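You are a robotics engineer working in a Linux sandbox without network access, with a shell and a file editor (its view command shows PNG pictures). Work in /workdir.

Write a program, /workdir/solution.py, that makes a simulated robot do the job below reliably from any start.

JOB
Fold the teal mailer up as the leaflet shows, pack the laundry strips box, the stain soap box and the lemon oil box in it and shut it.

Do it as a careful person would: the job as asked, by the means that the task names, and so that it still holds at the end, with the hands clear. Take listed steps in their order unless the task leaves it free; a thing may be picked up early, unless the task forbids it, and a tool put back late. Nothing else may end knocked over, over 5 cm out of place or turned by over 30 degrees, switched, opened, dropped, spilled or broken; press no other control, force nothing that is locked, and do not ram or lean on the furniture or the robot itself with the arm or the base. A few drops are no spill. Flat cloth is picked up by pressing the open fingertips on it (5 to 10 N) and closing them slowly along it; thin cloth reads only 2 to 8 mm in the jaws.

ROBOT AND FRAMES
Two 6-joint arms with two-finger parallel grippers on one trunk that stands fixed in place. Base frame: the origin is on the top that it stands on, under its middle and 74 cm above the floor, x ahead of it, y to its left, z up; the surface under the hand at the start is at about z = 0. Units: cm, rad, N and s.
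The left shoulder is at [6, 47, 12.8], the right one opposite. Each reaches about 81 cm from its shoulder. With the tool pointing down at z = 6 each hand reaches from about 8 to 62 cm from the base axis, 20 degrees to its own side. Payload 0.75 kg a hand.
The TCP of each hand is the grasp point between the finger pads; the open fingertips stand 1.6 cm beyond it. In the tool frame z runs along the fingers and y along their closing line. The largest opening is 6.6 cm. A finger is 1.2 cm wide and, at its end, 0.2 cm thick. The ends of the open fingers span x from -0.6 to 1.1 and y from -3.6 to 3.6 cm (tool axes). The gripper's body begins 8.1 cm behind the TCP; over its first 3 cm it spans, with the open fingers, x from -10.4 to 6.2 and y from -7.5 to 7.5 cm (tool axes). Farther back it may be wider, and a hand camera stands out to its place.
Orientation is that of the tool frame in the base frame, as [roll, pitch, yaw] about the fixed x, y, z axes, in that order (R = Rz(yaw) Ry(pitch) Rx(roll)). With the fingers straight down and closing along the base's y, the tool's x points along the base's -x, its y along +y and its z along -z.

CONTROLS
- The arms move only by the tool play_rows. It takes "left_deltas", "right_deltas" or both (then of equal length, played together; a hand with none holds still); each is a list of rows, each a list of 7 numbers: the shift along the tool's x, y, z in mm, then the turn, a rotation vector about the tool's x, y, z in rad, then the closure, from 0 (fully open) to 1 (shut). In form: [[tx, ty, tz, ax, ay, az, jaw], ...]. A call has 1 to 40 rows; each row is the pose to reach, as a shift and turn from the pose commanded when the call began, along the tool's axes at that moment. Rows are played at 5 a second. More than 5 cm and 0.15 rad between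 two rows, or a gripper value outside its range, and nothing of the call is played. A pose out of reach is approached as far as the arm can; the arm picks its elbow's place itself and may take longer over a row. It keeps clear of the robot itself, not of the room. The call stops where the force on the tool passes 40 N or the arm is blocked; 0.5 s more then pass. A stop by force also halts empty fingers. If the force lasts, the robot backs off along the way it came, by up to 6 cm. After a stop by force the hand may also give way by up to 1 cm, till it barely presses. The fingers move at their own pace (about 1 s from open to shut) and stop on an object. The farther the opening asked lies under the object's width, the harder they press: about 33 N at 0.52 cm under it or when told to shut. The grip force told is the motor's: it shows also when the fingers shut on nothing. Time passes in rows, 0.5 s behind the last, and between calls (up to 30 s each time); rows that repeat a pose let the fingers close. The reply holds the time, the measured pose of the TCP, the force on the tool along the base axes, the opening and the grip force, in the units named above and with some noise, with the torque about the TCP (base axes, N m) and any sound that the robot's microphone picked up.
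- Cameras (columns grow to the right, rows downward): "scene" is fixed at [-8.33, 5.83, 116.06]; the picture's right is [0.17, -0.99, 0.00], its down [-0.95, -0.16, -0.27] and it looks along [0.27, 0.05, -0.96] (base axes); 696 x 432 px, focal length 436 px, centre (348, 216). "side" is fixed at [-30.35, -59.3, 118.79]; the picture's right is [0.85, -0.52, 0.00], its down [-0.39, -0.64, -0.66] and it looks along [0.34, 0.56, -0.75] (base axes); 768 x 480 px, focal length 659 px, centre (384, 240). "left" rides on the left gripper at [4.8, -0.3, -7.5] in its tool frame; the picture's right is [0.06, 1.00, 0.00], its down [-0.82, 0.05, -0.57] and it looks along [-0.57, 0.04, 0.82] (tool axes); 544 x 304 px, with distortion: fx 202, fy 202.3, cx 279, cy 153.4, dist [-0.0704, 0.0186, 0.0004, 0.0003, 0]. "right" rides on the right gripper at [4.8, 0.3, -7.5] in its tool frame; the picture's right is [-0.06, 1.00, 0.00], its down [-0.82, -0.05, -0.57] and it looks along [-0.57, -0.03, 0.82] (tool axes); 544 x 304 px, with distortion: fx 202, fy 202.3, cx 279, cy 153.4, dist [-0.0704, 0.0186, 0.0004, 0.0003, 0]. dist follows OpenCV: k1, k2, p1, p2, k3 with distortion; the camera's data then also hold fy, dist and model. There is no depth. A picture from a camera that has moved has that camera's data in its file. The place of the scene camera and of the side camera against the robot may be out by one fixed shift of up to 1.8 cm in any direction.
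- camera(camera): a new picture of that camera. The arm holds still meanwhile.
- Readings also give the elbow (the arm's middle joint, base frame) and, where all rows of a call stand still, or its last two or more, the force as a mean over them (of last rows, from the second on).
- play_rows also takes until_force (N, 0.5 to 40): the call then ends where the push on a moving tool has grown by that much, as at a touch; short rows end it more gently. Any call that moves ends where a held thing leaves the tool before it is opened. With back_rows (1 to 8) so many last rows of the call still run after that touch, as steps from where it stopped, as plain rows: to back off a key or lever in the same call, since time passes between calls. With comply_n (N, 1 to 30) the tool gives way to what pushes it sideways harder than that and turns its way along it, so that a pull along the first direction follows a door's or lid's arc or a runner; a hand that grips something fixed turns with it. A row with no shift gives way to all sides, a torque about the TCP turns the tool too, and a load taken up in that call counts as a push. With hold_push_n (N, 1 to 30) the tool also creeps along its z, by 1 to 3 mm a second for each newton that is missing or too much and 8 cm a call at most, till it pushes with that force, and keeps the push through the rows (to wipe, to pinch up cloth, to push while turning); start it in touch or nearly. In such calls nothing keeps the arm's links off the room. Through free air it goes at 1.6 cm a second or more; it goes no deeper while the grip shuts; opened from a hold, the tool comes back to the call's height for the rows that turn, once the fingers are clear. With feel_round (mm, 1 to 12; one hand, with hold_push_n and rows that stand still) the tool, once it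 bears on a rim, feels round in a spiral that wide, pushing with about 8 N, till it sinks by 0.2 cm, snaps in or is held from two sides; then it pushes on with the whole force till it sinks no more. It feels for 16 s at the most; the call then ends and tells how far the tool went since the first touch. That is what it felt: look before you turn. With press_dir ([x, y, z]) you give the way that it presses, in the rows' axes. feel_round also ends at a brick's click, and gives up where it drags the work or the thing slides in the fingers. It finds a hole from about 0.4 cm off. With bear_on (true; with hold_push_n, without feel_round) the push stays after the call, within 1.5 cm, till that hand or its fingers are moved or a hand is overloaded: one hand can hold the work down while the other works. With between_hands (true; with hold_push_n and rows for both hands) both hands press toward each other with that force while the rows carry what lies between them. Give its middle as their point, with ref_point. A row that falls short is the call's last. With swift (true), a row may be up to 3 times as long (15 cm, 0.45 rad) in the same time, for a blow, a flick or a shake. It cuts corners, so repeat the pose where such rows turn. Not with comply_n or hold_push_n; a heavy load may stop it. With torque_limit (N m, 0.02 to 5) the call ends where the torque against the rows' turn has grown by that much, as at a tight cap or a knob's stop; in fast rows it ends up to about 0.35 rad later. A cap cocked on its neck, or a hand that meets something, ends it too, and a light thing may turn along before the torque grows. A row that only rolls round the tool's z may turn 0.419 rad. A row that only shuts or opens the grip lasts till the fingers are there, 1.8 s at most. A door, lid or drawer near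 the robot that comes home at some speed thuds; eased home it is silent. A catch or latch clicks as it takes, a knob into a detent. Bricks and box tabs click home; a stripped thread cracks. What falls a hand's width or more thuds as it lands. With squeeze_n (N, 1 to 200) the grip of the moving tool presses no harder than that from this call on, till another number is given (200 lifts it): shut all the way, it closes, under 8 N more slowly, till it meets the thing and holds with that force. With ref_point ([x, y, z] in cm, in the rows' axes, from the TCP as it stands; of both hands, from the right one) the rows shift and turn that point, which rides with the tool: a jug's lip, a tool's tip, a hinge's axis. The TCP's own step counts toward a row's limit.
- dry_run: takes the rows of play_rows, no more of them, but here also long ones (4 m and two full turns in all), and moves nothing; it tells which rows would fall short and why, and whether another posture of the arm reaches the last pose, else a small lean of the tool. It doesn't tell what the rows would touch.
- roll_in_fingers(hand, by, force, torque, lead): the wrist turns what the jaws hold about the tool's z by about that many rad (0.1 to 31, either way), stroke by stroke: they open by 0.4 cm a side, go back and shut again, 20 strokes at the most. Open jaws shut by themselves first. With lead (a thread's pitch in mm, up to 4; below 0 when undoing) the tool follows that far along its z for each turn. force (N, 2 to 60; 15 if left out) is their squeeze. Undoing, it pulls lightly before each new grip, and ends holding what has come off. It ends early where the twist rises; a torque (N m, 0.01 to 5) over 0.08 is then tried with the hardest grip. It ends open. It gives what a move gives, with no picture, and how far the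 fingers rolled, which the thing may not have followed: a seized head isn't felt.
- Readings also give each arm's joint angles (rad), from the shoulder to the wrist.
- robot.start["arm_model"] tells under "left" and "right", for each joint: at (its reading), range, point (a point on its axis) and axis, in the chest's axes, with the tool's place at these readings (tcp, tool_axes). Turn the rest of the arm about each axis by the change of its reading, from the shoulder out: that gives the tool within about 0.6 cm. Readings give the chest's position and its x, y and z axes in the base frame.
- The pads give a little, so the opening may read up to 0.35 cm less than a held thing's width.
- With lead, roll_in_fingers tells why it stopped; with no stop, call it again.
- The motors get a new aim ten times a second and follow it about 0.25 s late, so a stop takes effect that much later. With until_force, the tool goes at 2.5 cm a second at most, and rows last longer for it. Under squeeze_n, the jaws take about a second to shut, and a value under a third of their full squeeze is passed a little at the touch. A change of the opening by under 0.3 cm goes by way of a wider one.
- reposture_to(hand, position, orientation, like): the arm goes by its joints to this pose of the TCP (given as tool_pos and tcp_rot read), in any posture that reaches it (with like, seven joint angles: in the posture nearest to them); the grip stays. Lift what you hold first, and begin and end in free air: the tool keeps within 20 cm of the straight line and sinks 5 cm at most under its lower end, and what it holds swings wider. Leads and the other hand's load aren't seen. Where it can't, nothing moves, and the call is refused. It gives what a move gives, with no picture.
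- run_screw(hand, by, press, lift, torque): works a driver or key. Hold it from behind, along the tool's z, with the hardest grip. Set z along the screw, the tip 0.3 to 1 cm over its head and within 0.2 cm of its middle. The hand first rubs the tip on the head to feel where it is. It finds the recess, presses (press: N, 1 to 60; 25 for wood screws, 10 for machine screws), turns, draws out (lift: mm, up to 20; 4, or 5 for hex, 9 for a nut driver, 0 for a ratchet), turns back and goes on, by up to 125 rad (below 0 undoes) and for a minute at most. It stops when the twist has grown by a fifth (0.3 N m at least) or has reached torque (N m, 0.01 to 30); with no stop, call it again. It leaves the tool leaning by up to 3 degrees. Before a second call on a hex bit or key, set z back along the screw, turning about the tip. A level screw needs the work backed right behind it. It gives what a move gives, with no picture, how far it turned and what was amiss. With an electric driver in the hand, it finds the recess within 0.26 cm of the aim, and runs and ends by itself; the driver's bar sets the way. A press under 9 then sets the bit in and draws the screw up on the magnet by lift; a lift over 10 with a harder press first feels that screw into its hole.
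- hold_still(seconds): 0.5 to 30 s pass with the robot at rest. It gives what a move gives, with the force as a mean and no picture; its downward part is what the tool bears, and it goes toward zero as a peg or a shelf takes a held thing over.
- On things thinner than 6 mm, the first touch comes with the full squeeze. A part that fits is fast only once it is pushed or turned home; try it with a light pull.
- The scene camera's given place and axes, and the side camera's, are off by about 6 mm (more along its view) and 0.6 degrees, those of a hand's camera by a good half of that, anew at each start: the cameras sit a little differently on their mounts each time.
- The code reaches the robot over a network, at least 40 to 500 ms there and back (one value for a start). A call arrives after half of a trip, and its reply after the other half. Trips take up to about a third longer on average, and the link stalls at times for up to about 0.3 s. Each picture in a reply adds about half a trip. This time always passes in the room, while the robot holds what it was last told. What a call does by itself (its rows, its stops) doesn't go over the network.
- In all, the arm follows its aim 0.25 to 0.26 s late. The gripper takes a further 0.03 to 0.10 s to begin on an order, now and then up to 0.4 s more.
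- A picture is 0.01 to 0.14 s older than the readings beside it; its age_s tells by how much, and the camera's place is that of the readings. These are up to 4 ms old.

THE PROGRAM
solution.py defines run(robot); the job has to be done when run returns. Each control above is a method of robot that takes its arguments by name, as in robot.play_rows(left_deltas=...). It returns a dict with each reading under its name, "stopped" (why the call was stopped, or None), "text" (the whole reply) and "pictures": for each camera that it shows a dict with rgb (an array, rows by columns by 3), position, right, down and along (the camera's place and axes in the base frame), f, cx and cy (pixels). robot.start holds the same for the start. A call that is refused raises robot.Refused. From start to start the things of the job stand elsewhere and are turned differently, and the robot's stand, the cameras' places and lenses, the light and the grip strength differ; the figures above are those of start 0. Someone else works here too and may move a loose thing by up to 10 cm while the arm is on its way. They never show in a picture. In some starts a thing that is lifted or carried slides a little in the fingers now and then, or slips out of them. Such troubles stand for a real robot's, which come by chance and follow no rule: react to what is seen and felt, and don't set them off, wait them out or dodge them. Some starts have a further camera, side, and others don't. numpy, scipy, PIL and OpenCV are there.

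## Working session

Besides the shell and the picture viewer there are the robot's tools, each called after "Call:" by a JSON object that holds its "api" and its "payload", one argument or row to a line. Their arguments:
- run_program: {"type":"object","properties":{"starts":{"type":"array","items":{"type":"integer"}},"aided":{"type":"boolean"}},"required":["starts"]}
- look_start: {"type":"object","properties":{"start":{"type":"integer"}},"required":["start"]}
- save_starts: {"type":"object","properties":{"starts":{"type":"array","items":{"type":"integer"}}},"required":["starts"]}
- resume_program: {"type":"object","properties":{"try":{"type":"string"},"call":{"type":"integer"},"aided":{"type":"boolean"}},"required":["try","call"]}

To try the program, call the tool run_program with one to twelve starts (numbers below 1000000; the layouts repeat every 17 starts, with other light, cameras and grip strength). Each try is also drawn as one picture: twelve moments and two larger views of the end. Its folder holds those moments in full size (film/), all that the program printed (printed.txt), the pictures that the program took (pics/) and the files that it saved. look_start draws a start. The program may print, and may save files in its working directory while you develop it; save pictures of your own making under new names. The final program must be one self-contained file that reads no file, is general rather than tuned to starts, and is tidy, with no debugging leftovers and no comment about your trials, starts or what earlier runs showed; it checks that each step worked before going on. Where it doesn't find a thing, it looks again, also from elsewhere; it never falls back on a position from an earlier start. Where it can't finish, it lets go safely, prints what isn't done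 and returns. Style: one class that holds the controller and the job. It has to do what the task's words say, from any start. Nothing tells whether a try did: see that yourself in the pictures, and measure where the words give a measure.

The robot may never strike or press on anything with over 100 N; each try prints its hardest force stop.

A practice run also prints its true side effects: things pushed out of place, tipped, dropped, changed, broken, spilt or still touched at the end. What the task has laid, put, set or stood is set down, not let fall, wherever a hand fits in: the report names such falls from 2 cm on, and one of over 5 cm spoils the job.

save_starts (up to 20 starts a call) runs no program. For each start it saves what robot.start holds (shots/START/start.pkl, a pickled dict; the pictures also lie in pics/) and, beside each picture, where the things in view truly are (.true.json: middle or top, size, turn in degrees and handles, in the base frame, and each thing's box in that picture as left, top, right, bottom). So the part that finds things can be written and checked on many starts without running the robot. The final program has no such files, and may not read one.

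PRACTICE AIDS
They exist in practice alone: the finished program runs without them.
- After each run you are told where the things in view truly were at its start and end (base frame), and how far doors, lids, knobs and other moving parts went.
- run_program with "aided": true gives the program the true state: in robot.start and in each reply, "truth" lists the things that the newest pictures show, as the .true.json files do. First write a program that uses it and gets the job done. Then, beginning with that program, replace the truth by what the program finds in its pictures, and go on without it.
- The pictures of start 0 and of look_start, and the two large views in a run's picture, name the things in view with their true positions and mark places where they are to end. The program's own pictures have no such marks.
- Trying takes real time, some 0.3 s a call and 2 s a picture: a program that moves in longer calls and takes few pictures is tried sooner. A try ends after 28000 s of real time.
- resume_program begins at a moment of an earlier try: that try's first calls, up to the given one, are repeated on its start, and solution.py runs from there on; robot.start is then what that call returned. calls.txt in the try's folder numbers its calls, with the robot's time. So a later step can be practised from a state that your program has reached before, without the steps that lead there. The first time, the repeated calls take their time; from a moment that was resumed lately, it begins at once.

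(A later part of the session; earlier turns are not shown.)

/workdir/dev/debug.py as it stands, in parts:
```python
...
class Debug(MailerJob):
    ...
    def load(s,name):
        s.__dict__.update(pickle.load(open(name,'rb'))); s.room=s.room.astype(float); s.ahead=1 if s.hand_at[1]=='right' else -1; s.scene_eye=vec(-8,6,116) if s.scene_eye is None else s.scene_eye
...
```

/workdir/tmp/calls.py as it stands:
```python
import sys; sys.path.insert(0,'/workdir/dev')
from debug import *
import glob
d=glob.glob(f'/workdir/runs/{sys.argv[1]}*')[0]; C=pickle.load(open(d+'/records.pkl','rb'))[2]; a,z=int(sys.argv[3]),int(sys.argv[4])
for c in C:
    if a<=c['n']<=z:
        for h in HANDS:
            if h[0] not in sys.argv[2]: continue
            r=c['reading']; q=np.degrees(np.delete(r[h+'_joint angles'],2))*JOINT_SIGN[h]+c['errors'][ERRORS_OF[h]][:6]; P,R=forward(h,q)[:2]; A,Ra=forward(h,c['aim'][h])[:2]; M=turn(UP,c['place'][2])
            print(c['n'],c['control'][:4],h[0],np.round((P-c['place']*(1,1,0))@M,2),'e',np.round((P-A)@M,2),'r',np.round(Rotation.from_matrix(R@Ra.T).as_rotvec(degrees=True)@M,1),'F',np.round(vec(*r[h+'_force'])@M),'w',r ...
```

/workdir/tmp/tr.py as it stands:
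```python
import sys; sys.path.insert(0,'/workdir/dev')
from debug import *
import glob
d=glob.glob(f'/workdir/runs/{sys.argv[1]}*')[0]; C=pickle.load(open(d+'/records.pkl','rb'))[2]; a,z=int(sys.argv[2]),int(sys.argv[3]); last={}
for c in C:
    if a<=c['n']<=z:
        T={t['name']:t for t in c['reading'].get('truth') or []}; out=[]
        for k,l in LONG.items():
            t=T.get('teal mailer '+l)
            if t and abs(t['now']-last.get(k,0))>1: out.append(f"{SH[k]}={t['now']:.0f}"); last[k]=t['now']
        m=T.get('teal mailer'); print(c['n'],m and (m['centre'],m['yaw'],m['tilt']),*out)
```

```bash
cd /workdir; for d in $(ls -d runs/059*); do echo "#### $d"; grep -v "glance.*,-\?[01] $" $d/log.txt | cut -c1-150; done
```

```text
#### runs/059_start1
0 == 0 find the blank and pull it into the open  cpu 0
9   REFUSED reposture_to it found no way there; nothing moved
10   REFUSED reposture_to it found no way there; nothing moved
12   REFUSED reposture_to it found no way there; nothing moved
12 Stopped, since it found no way there; nothing moved. Not done: find the blank and pull it into the open; lift the front wall off the table; raise t
12 cpu 3
#### runs/059_start2
0 == 0 find the blank and pull it into the open  cpu 0
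47 calib 1337 0.24 10.3,20.5,-111 off 0.5,-0.2,-0 
47   plan [  23.5   20.  -105. ] c1.0 left#4/8 m2.0 r1.7
55    hold l [0.  2.  0.3] [ 0.  0. -1.] w 6.6 F [ 0. -0. -0.]
62 look 22.3,19.5,-107 off 0.5,-0.2,-0 
62    slid [  10.34   20.49 -110.76] -> [  22.31   19.53 -106.94]
62   plan stay c1.0 left#5/8 m2.0 r1.2
67 look 22.3,19.5,-107 off 0.5,-0.2,-0 
67   plan stay c1.0 left#5/8 m2.0 r1.2
95 calib 2050 0.27 22.4,19.5,-107 off 0.4,-0.2,-0 
98 look 22.4,19.5,-107 off 0.4,-0.2,-0 
98 == 1 lift the front wall off the table  cpu 12
98   plan stay c1.0 left#5/8 m2.0 r1.3
117 look 22.1,19.4,-107 off 0.5,-0.2,-0 F=22/23
117 == 2 raise the back wall  cpu 14
117   plan stay c1.0 left#12/24 m2.3 r1.2 right#49/120 m1.4 r1.3
129    hold r [ 5.  23.   0.3] [-0.5  -0.   -0.87] w 0.0 F [4. 4. 7.]
147 look 21.8,19.6,-106 off 0.5,-0.3,-0 F=62/62 B=45/45
147 == 3 raise the front wall  cpu 21
147   plan [ 23.5  12.5 -90. ] c1.0 left#4/8 m2.9 r1.0 right#28/120 m1.4 r1.4
150   tight transit left -1.0
156    hold l [ 2.5  -8.3   3.78] [ 0.    0.46 -0.89] w 0.18 F [1. 1. 4.]
163   tight transit left -0.4
167 look 23.5,12.4,-90 off 0.3,-0.2,-1 
167    slid [  21.82   19.61 -105.91] -> [ 23.45  12.42 -90.15]
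167   plan stay c1.0 left#4/8 m2.9 r1.0 right#28/120 m1.4 r1.4
179    hold r [7.  2.8 0.3] [-0.26 -0.   -0.97] w 0.0 F [ 3.  8. 10.]
193 look 23.9,12.2,-92 off 0.3,-0.2,-0 F=88/88 eRF=-38/-38 eLF=-39/-38
193 == 4 fold in the right back ear  cpu 31
193   plan stay c0.8 right#0/2 m1.8 r0.8 left#0/6 m3.7 r1.0
205    hold l [-7.   -6.26  4.25] [ 0.34 -0.03 -0.94] w 0.18 F [-1.  1.  4.]
221 look 24.0,12.2,-91 off 0.3,-0.2,-0 eRB=78/77
221 == 5 fold in the right front ear  cpu 33
221   plan [ 23.5  12.5 -60. ] c1.0 right#0/2 m1.6 r1.6 left#0/6 m3.7 r1.4
229    hold r [ 2.5  -6.26  4.25] [-0.34 -0.03 -0.94] w 0.18 F [-2. -6.  0.]
239 look 23.6,12.5,-61 off 0.3,-0.2,-0 
239    slid [ 24.02  12.24 -90.74] -> [ 23.6   12.53 -60.56]
239   plan stay c1.0 right#0/2 m1.6 r1.6 left#0/6 m3.7 r1.4
249    hold l [-7.   -7.25  4.16] [ 0.34  0.2  -0.92] w 0.2 F [1. 0. 8.]
266 look 23.7,12.7,-60 off 0.4,-0.3,-1 eRF=81/80
266 == 6 fold in the left back ear  cpu 37
266   plan [ 41.  -5. -75.] c1.0 left#0/2 m1.9 r1.0 right#3/6 m3.7 r1.6
274    hold r [ 2.5  -6.26  4.25] [-0.34 -0.03 -0.94] w 0.15 F [-2. -5.  0.]
284 look 40.9,-5.2,-75 off 0.1,-0.4,-0 
284    slid [ 23.72  12.7  -60.31] -> [ 40.94  -5.16 -74.85]
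284   plan stay c1.0 left#0/2 m1.9 r1.0 right#0/6 m3.7 r1.6
294    hold r [ 7.   -6.26  4.25] [-0.34 -0.03 -0.94] w 0.2 F [-3. -2.  6.]
310 look 41.2,-5.4,-76 off 0.1,-0.3,-0 eLB=78/76
310 == 7 fold in the left front ear  cpu 42
310   plan stay c1.0 left#0/2 m1.6 r1.6 right#0/6 m3.7 r1.5
320    hold r [ 7.   -7.25  4.16] [-0.34  0.2  -0.92] w 0.17 F [4. 2. 3.]
336 look 41.3,-5.4,-76 off 0.0,-0.3,-0 eLF=77/75
336 == 8 fold the right side wall  cpu 44
336   plan [ 41.  -5. -60.] c0.8 right#0/1 m0.8 r0.8 left#0/4 m0.9 r0.9
344    hold r [ 2.5  -6.26  4.25] [-0.34 -0.03 -0.94] w 0.17 F [-4. -3. -0.]
353 look 41.1,-5.1,-61 off 0.1,-0.3,-0 
353    slid [ 41.27  -5.38 -75.9 ] -> [ 41.09  -5.1  -60.57]
353   plan stay c0.8 right#0/1 m0.8 r0.8 left#0/4 m0.9 r0.9
363    hold l [-10.1    2.78   4.17] [-0.    0.74 -0.67] w 0.16 F [-2.  5. 13.]
366  glance 41.2,-5.0,-60 off -0.2,-0.2,-1 tilt 3 B=92/89 eLB=77/89
366   CHEAT eLB 77->89
380   STOP play_rows stopped in row 5 (right hand): the force on the tool passed its limit at 43 N (the readings are from after the []
380 Starting the step afresh: stopped in row 5 (right hand): the force on the tool passed its limit at 43 N (the readings are from after the stop); th
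398 look 40.4,-5.3,-61 off 0.1,-0.4,-1 B=51/51 Ro=82/1 Rt=51/94 Ri=67/1 eLB=83/76
398   CHEAT Ro 82->1
398   CHEAT Rt 51->94
398   CHEAT Ri 67->1
398   plan stay c0.8 right#0/1 m0.8 r0.8 left#0/4 m0.9 r0.9
407    hold l [-10.1    2.78   4.17] [-0.    0.74 -0.67] w 0.19 F [-2.  4. 13.]
410  glance 40.3,-5.2,-61 off 0.0,-0.4,-1 tilt 2 B=91/90 eLB=80/89
410   CHEAT eLB 80->89
421   STOP play_rows stopped in row 2 (right hand): the force on the tool passed its limit at 40 N (the readings are from after the []
421 Starting the step afresh: stopped in row 2 (right hand): the force on the tool passed its limit at 40 N (the readings are from after the stop); th
441 look 42.5,-10.8,-62 off -2.8,4.8,-1 B=48/51 Ro=82/0 Rt=76/93 Ri=44/1 eLB=89/76
441   CHEAT Ro 82->0
441   CHEAT Rt 76->93
441   CHEAT Ri 44->1
441   CHEAT eLB 89->76
441   plan [ 38.5  -7.5 -60. ] c0.8 right#0/1 m0.8 r0.8 left#0/4 m0.9 r0.9
447 Starting the step afresh: the mailer has moved
453 look 39.6,-5.6,-62 off 0.1,-0.4,-1 Rt=34/93 Ri=62/1
453   CHEAT Rt 34->93
453   CHEAT Ri 62->1
453   plan stay c0.8 right#0/1 m0.8 r0.8 left#0/4 m0.9 r0.9
462    hold l [-10.1    2.78   4.17] [-0.    0.74 -0.67] w 0.18 F [-2.  4. 15.]
465  glance 39.7,-5.4,-62 off -0.0,-0.4,0 tilt 2 B=91/89 eLB=78/89
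465   CHEAT eLB 78->89
497 look 39.0,-5.8,-63 off 0.1,-0.4,-1 B=52/51 Rt=78/93 Ri=18/1 eLB=78/76
497   CHEAT Rt 78->93
497   CHEAT Ri 18->1
497 Stopped, since it did not take in 4 tries. Not done: fold the right side wall; fold the left side wall; pack the laundry strips box; pack the stai
497 cpu 68
#### runs/059_start3
0 == 0 find the blank and pull it into the open  cpu 0
20 calib 1335 0.30 5.9,22.6,-78 off 0.6,0.3,-0 
20   plan [  28.5   27.5 -105. ] c0.7 left#5/8 m2.0 r0.9
28    hold l [0.  2.  0.3] [ 0.  0. -1.] w 6.61 F [ 1. -4.  4.]
35 look 25.8,26.0,-101 off 0.7,0.2,-1 
35    slid [  5.89  22.64 -77.55] -> [  25.83   26.03 -101.27]
35   plan stay c0.6 left#5/8 m2.0 r1.0
40 look 25.8,26.0,-101 off 0.7,0.2,-1 
40   plan stay c0.6 left#5/8 m2.0 r1.0
67 calib 2208 0.31 25.9,26.0,-101 off 0.6,0.2,-1 
70 look 25.9,26.0,-101 off 0.6,0.2,-1 
70 == 1 lift the front wall off the table  cpu 12
70   plan stay c0.6 left#5/8 m2.0 r1.0
89 look 25.7,26.0,-101 off 0.6,0.2,-1 
89   plan stay c0.6 left#5/8 m2.0 r1.0
108 look 25.4,26.0,-102 off 0.5,0.2,-0 
108   plan stay c0.6 left#5/8 m1.9 r1.0
127 look 25.1,26.2,-102 off 0.6,0.1,-0 
127   plan stay c0.6 left#5/8 m2.0 r0.9
146 look 24.7,26.2,-102 off 0.5,0.2,-1 
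146   plan [  26.   25. -105.] c0.9 left#4/8 m2.0 r1.0
154    hold l [0.  2.  0.3] [ 0.  0. -1.] w 6.59 F [ 2. -3.  2.]
160 look 25.8,25.2,-102 off 0.6,0.1,-1 
160    slid [  24.67   26.18 -102.21] -> [  25.79   25.17 -102.09]
160   plan stay c0.7 left#5/8 m2.0 r1.1
179 look 25.3,25.2,-103 off 0.6,0.2,-0 
179   plan stay c0.7 left#5/8 m1.9 r1.1
198 look 25.1,25.4,-103 off 0.6,0.1,-0 
198   plan stay c0.7 left#5/8 m2.0 r1.0
217 look 24.9,25.4,-103 off 0.5,0.2,-0 
217   plan stay c0.7 left#5/8 m2.0 r1.0
236 look 24.6,25.4,-103 off 0.6,0.2,-1 
236   plan stay c0.6 left#5/8 m1.9 r1.0
255 look 24.4,25.5,-103 off 0.5,0.2,-1 
255   plan stay c0.6 left#5/8 m2.0 r0.9
274 look 24.0,25.5,-104 off 0.6,0.2,-0 
274 Stopped, since it did not take in 10 tries. Not done: lift the front wall off the table; raise the back wall; raise the front wall; fold in the ri
274 cpu 28
```

```bash
cd /workdir; python3 tmp/calls.py 059_start3 l 74 82 q;  python3 tmp/tr.py 059_start3 74 82; python3 tmp/calls.py 059_start3 l 94 99; python3 tmp/calls.py 059_start3 l 113 118; echo; python3 tmp/calls.py 059_start2 l 103 110 q; python3 tmp/tr.py 059_start2 103 110;  python3 tmp/calls.py 059_start2 lr 363 381; python3 tmp/tr.py 059_start2 363 381
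```

```text
75 play l [  3.02 -10.5    1.08] e [ 0.02  0.1  -0.02] r [ 0.3  0.  -0.2] F [ 1. -0.  2.] w 6.61 g 0.0 [ -70.   -9.  142.    3.   45. -151.] 
76 play l [  3.01 -10.53   0.14] e [ 0.01  0.07 -0.01] r [ 0.4  0.1 -0.3] F [0. 0. 3.] w 6.61 g 0.1 [ -70.   -7.  143.    4.   43. -151.] 
77 play l [  2.88 -10.61   0.13] e [-0.12 -0.01 -0.17] r [ 0.2  0.4 -0.1] F [3. 2. 0.] w 6.61 g 0.0 [ -70.   -7.  143.    4.   43. -151.] 
78 play l [  2.77 -10.62   0.09] e [-0.23 -0.02 -0.05] r [-0.1  0.4 -0.2] F [-3. -3. 20.] w 6.56 g 0.0 [ -70.   -7.  143.    3.   43. -151.] 
79 play l [  2.84 -10.43   0.09] e [-0.16  0.17 -0.04] r [ 0.2  0.1 -0.2] F [-3. -2. 19.] w 5.94 g 13.3 [ -69.   -7.  143.    4.   43. -151.] 
80 play l [ 2.86 -9.04  2.54] e [-0.14  0.04 -0.62] r [0.5 0.4 0. ] F [-2. -3.  1.] w 4.97 g 0.0 [ -43.   22.  116.  -24.   89. -111.] 
81 play l [  2.99 -10.08   2.06] e [-0.01  0.03 -0.04] r [-0.3 -0.2  0.1] F [ 2.  2. -1.] w 4.97 g 0.0 [ -51.    6.  128.  -19.   69. -120.] 
82 play l [  2.99 -10.01   2.08] e [-0.01  0.1  -0.02] r [-0.  -0.2  0.1] F [ 1.  3. -1.] w 6.58 g 0.1 [ -51.    6.  128.  -19.   69. -120.] 
75 ([26.5, 26.2, 0.2], -102.0, 0)
76 ([26.5, 26.2, 0.2], -102.0, 0)
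77 ([26.5, 26.2, 0.2], -102.0, 0)
78 ([26.5, 26.2, 0.2], -102.0, 0)
79 ([26.5, 26.2, 0.2], -102.0, 0)
80 ([26.3, 26.2, 0.2], -102.0, 0)
81 ([26.3, 26.2, 0.2], -102.0, 0)
82 ([26.3, 26.2, 0.2], -102.0, 0)
94 play l [  3.04 -10.61   1.09] e [ 0.04 -0.01 -0.01] r [ 0.   0.1 -0.5] F [ 2. -0.  2.] w 6.58 g 0.0  
95 play l [  3.02 -10.58   0.08] e [ 0.02  0.02 -0.07] r [-0.1  0.1 -0.4] F [1. 0. 3.] w 6.58 g 0.0  
96 play l [  2.91 -10.64   0.08] e [-0.09 -0.04 -0.22] r [-0.2  0.4 -0.2] F [ 3.  1. -1.] w 6.58 g 0.0  
97 play l [  2.92 -10.68   0.11] e [-0.08 -0.08  0.04] r [-0.1  0.   0. ] F [ 0.  0. 19.] w 6.55 g 0.0  
98 play l [  2.92 -10.87   0.07] e [-0.08 -0.27 -0.01] r [-0.1  0.1 -0.4] F [-1. -3. 24.] w 5.78 g 12.7  
99 play l [ 2.88 -8.99  2.64] e [-0.12  0.1  -0.56] r [0.4 0.  0.1] F [-2. -3.  0.] w 5.01 g 0.1  
113 play l [  2.92 -10.51   1.19] e [-0.08  0.09  0.09] r [ 0.1  0.1 -0. ] F [ 2. -0.  0.] w 6.63 g 0.0  
114 play l [  3.   -10.56   0.09] e [ 0.    0.04 -0.06] r [0.1 0.1 0.2] F [-2. -1.  8.] w 6.57 g 0.1  
115 play l [  3.03 -10.57   0.14] e [ 0.03  0.03 -0.16] r [0.2 0.  0.1] F [3. 2. 2.] w 6.61 g 0.1  
116 play l [  2.99 -10.57   0.11] e [-0.01  0.03 -0.04] r [ 0.3 -0.1 -0. ] F [ 2. -1. 16.] w 6.6 g 0.1  
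117 play l [  2.95 -10.52   0.07] e [-0.05  0.08 -0.07] r [ 0.4 -0.2 -0.2] F [ 1.  0. 15.] w 5.89 g 13.0  
118 play l [ 2.9  -9.01  2.61] e [-0.1   0.04 -0.58] r [0.2 0.1 0.2] F [-1. -3. -0.] w 4.96 g 0.1  

103 play l [  2.96 -10.62   1.06] e [-0.04 -0.02 -0.04] r [-0.1  0.2  0.2] F [1. 0. 1.] w 6.6 g 0.0 [ -81.   -1.  134.    3.   47. -156.] 
104 play l [  3.05 -10.53   0.19] e [0.05 0.07 0.04] r [-0.   0.2  0.1] F [-1.  1.  8.] w 6.6 g 0.1 [ -81.    0.  134.    3.   45. -156.] 
105 play l [  3.   -10.62   0.15] e [ 0.   -0.02 -0.15] r [-0.1  0.3  0.1] F [4. 2. 3.] w 6.59 g 0.1 [ -81.    0.  134.    3.   45. -156.] 
106 play l [  3.05 -10.61   0.18] e [ 0.05 -0.01  0.03] r [ 0.1 -0.2  0. ] F [-1.  2. 24.] w 6.59 g 0.0 [ -81.    0.  135.    3.   44. -156.] 
107 play l [  3.09 -10.91   0.2 ] e [ 0.09 -0.31  0.05] r [ 0.1 -0.1 -0.5] F [-2. -4. 25.] w 5.85 g 13.2 [ -81.   -0.  135.    3.   44. -156.] 
108 play l [ 3.12 -9.22  3.55] e [ 0.12 -0.17  0.35] r [-0.1 -0.5 -0.2] F [-6. -5. 25.] w 5.86 g 11.5 [ -55.   25.  108.  -29.   91. -116.] 
109 play l [  3.03 -10.14   2.23] e [ 0.03 -0.05  0.1 ] r [ 0.  -0.3 -0.1] F [ 2.  2. -1.] w 5.01 g 0.0 [ -63.   11.  121.  -21.   70. -125.] 
110 play l [  3.03 -10.03   2.21] e [0.03 0.06 0.07] r [ 0.4 -0.2 -0.1] F [ 3.  2. -2.] w 6.59 g 0.1 [ -63.   11.  121.  -21.   69. -125.] 
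103 ([22.8, 19.3, 0.2], -107.0, 0)
104 ([22.8, 19.3, 0.2], -107.0, 0)
105 ([22.8, 19.3, 0.2], -107.0, 0)
106 ([22.8, 19.3, 0.2], -107.0, 0)
107 ([22.3, 19.3, 0.2], -108.0, 0)
108 ([22.4, 19.3, 0.2], -108.0, 0) F=54
109 ([22.6, 19.2, 0.2], -107.0, 0) F=23
110 ([22.6, 19.2, 0.2], -107.0, 0)
363 play l [-10.17   2.89   4.48] e [-0.07  0.1   0.32] r [-0.1  0.3 -0.2] F [-6.  1. 13.] w 0.16 g 33.9  
363 play r [26.55 -1.65  8.68] e [ 0.04 -0.22 -0.25] r [-0.7  0.5 -0.2] F [0. 0. 0.] w 0.02 g 25.9  
367 play l [-10.99   2.91   4.47] e [0.03 0.17 0.35] r [-0.2  0.3 -0.5] F [ 3. -0.  5.] w 0.16 g 33.0  
367 play r [26.48 -1.82  8.64] e [ 0.02 -0.25 -0.29] r [-0.8  0.6 -0.2] F [ 0. -0.  1.] w 0.02 g 26.0  
368 play l [-10.95   2.92   4.51] e [0.06 0.18 0.38] r [-0.2 -0.  -0.5] F [4. 0. 4.] w 0.16 g 32.9  
368 play r [22.54 -1.35  3.96] e [ 0.14 -0.05  0.03] r [ 0.3  0.1 -0.1] F [ 5.  6. -2.] w 0.02 g 25.9  
369 play l [-10.1    2.83   4.52] e [0.04 0.09 0.36] r [-0.1  0.3 -0.2] F [-6.  1. 12.] w 0.16 g 33.4  
369 play r [22.66 -1.31  3.98] e [ 0.25 -0.01  0.05] r [ 0.4  0.  -0.4] F [ 4.  6. -2.] w 0.02 g 25.0  
370 play l [-10.18   3.19   4.38] e [-0.03  0.44  0.21] r [-0.6 -0.1  0.8] F [-4.  1. 12.] w 0.16 g 32.9  
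370 play r [ 9.69 -0.63  7.03] e [-0.35  0.67  5.21] r [ 1.2  7.7 -1.1] F [ 4. -4.  6.] w 4.8 g 0.9  
371 play l [-10.24   3.32   4.3 ] e [-0.1   0.58  0.14] r [-0.4 -0.2  1.2] F [-6.  1. 12.] w 0.17 g 32.4  
371 play r [ 9.85 -0.79  2.82] e [-0.19  0.51  0.99] r [ 1.6 -0.6  1.7] F [-1.  4.  8.] w 1.51 g 19.1  
372 play l [-10.11   3.24   4.34] e [0.03 0.5  0.17] r [-0.3 -0.2  0.7] F [-3.  2. 10.] w 0.17 g 33.2  
372 play r [ 9.98 -1.07  3.13] e [-0.06  0.23  0.41] r [ 0.7 -0.4  0.8] F [-0.  2. -2.] w 1.39 g 5.4  
373 play l [-10.13   3.25   4.24] e [0.01 0.51 0.07] r [-0.3 -0.2  0.8] F [-4.  2. 11.] w 0.17 g 32.7  
373 play r [10.09 -1.12  3.21] e [0.04 0.18 0.49] r [0.4 0.1 0.5] F [ 1. -0. -2.] w 1.3 g 5.8  
374 play l [-10.03   3.24   4.29] e [0.11 0.5  0.13] r [-0.3  0.2  0.1] F [-3.  1. 11.] w 0.16 g 32.8  
374 play r [ 9.59 -1.11  2.41] e [-0.45  0.19  0.89] r [ 0.9 -0.4  1.7] F [-1. -4. 25.] w 1.74 g 8.8  
375 play l [-10.01   3.27   4.32] e [0.13 0.53 0.15] r [-0.2 -0.1  0.4] F [-0.  2.  9.] w 0.16 g 33.0  
375 play r [ 9.7  -1.27  2.95] e [-0.34  0.03  0.07] r [0.  0.1 0.6] F [-1.  0. -2.] w 1.76 g 0.4  
376 play l [-10.06   3.28   4.28] e [0.08 0.54 0.12] r [-0.2 -0.5  0.9] F [-3.  1. 10.] w 0.17 g 33.1  
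376 play r [10.09 -1.08  3.5 ] e [0.05 0.22 0.63] r [ 0.6 -0.   0.8] F [ 0. -1. -2.] w 0.78 g 14.4  
377 play l [-10.02   3.27   4.27] e [0.12 0.53 0.1 ] r [-0.2  0.2  0.1] F [-1.  2. 12.] w 0.16 g 33.0  
377 play r [ 9.61 -1.09  2.74] e [-0.44  0.21  1.22] r [ 1.2 -0.3  1.5] F [ -0. -10.  34.] w 1.17 g 12.0  
378 play l [-10.05   3.31   4.31] e [0.1  0.57 0.15] r [-0.   0.2  0.2] F [-2.  0. 11.] w 0.16 g 33.3  
378 play r [10.19 -1.1   3.16] e [0.14 0.2  0.14] r [ 0.   0.  -0.1] F [ 0.  0. -2.] w 1.49 g 1.4  
379 play l [-10.09   3.32   4.32] e [0.06 0.58 0.16] r [-0.   0.1  0.5] F [-3.  1. 10.] w 0.16 g 33.0  
379 play r [10.06 -0.99  3.54] e [0.02 0.31 0.52] r [ 0.5 -0.2  0.6] F [ 0. -2. -1.] w 0.76 g 19.0  
380 play l [-10.05   3.31   4.31] e [0.1  0.57 0.15] r [-0.   0.2  0.2] F [-0. -1.  3.] w 0.16 g 32.7  stopped in row 5 (right hand): the force
380 play r [ 9.71 -1.06  3.12] e [-0.33  0.24  1.6 ] r [ 0.9 -0.2  1.1] F [-1.  1.  1.] w 1.27 g 0.1  stopped in row 5 (right hand): the force
381 repo l [-10.05   3.31   4.31] e [0.1  0.57 0.15] r [-0.   0.2  0.2] F [ 0. -0.  2.] w 0.16 g 33.1  
381 repo r [ 9.67 -1.04  3.16] e [-0.05  0.02  0.04] r [-0.  -0.1  0.5] F [ 1. -0. -3.] w 1.03 g 2.3  
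363 ([41.1, -5.2, 0.4], -61.0, 3) F=88 B=89 Lid=2 eLF=75 eLB=89
367 ([40.9, -5.1, 2.4], -61.0, 12) Lo=11
368 ([40.9, -5.1, 2.5], -61.0, 12) Ro=1
369 ([41.0, -5.4, 0.4], -61.0, 3) Ro=15 Rt=9 Ri=8 Lo=1 eLF=76
370 ([41.1, -5.2, 0.2], -60.0, 1) Ro=25 Rt=116 eRF=84 eRB=87 eLB=90
371 ([41.1, -5.3, 0.4], -61.0, 1) B=85 Ro=-5 Rt=156 Ri=11 eRF=96 eRB=96 eLF=78
372 ([41.0, -5.4, 0.5], -61.0, 2) Ro=-8 eRF=94 eRB=94
373 ([41.0, -5.5, 0.6], -61.0, 2) Ro=-9 eRF=92 eRB=92 eLF=80
374 ([40.9, -5.4, 0.2], -61.0, 0) Ro=-0 eRF=100 eRB=100 eLF=76
375 ([40.9, -5.5, 0.3], -61.0, 1) Ro=-3 Ri=8 eRF=96 eRB=96 eLF=78
376 ([41.0, -5.5, 0.5], -61.0, 2) Ro=-8 eRF=90 eRB=90 eLF=79
377 ([41.0, -5.4, 0.2], -61.0, 0) Ro=-0 Rt=153 Ri=12 eRF=98 eRB=98 eLF=76
378 ([41.0, -5.4, 0.2], -61.0, 0) Ri=6 eRF=93 eRB=92
379 ([41.0, -5.4, 0.3], -61.0, 1) Ro=-3 Rt=154 eRF=90 eRB=90
380 ([41.0, -5.4, 0.2], -61.0, 0) Ro=-0 Ri=8 eRF=96 eRB=95
381 ([41.0, -5.4, 0.2], -61.0, 0)
```

View /workdir/runs/059_start1/film.png

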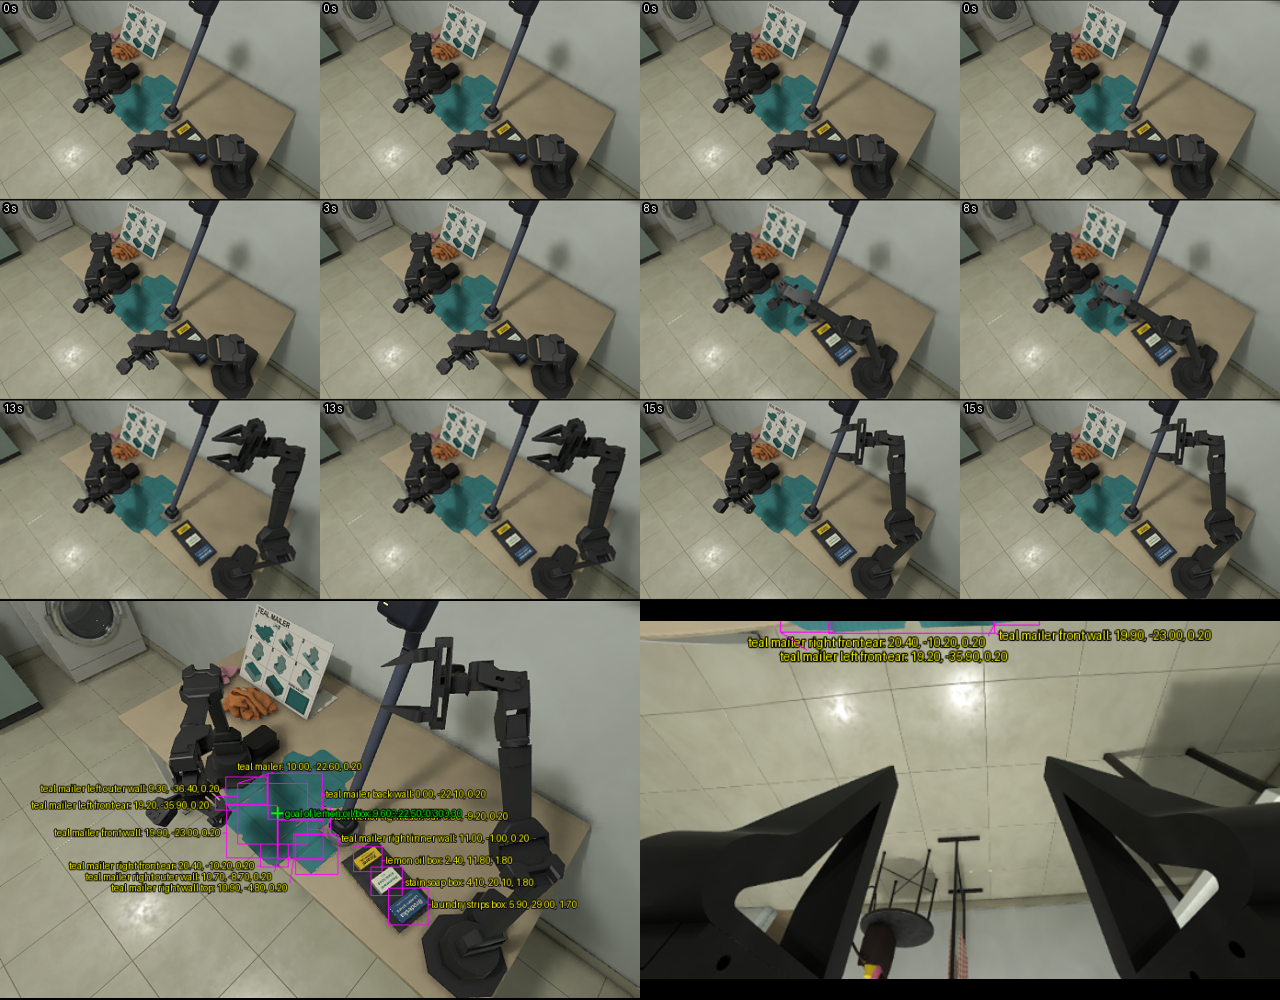

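```bash
cd /workdir; python3 - <<'EOF'
import pickle,json,numpy as np,cv2,os
ims=[]
for i in range(17):
    s=pickle.load(open(f'shots/{i}/start.pkl','rb')); t={x['name']:x for x in json.load(open(f'shots/{i}/pics/000_scene.true.json'))['things']}
    print(i,t['teal mailer']['centre'][:2],t['teal mailer']['yaw'],'board',t['small black board']['centre'][:2],t['small black board']['yaw'],'scene',np.round(s['pictures']['scene']['position']),'side' in s['pictures'] and np.round(s['pictures']['side']['position']))
for i,c in ((0,'side'),(1,'side'),(1,'scene'),(0,'scene')):
    s=pickle.load(open(f'shots/{i}/start.pkl','rb'))
    if c in s['pictures']: ims.append(cv2.resize(s['pictures'][c]['rgb'][...,::-1],(768,480)))
    else: ims.append(np.zeros((480,768,3),np.uint8))
cv2.imwrite('tmp/a.png',np.vstack([np.hstack(ims[:2]),np.hstack(ims[2:])]))
EOF
```

```text
0 [7.3, 24.5] -61.0 board [17.8, -18.0] -119.0 scene [ -8.   6. 116.] [-30. -59. 119.]
1 [10.0, -22.6] 87.0 board [4.2, 20.4] -11.0 scene [ 47.  31. 101.] [ 36. -86. 101.]
2 [10.8, 20.3] -111.0 board [19.2, -24.3] -76.0 scene [-11.  25. 120.] [ -9. -35. 103.]
3 [6.5, 22.9] -78.0 board [23.5, -15.1] -23.0 scene [-18.  -2. 114.] [-49. -36.  76.]
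4 [10.0, 23.1] -64.0 board [23.9, -17.4] 128.0 scene [ -9. -12. 109.] [-55. -91. 132.]
5 [9.7, 28.1] -90.0 board [23.5, -18.1] 72.0 scene [-22.   3. 153.] [-35. 106. 129.]
6 [3.7, 18.8] -95.0 board [25.6, -19.6] 179.0 scene [-10.  30. 123.] [-77. -53. 158.]
7 [5.0, 18.2] -104.0 board [17.8, -26.5] 73.0 scene [-17.  -5. 117.] [-70. -89. 139.]
8 [8.5, 25.8] -61.0 board [17.1, -25.9] 50.0 scene [-53. -79.  94.] [ -17. -130.  115.]
9 [6.6, 21.0] -85.0 board [9.3, -25.1] 63.0 scene [ -3. -41. 106.] [-75. -98. 128.]
10 [14.0, 18.4] -109.0 board [17.6, -20.1] 90.0 scene [  4.   0. 115.] [-11.  82.  92.]
11 [4.9, 18.8] -85.0 board [9.3, -19.1] -95.0 scene [ -9.  -7. 112.] [ -74. -110.  103.]
12 [0.8, 24.6] -72.0 board [9.7, -29.4] 82.0 scene [-75. -65. 155.] [  9. -52.  98.]
13 [11.2, 21.4] -81.0 board [10.6, -27.9] 99.0 scene [ -4. -16. 118.] [-50. -89.  85.]
14 [11.2, 28.6] -110.0 board [20.7, -14.9] -160.0 scene [  4.  16. 124.] [ 13. 120.  75.]
15 [2.5, 20.1] -87.0 board [13.8, -23.0] 106.0 scene [-14.  -2. 118.] [-31. -74. 112.]
16 [-0.1, 24.9] -74.0 board [22.2, -21.6] 85.0 scene [-32. -55.  71.] [ -62. -112.  109.]
```

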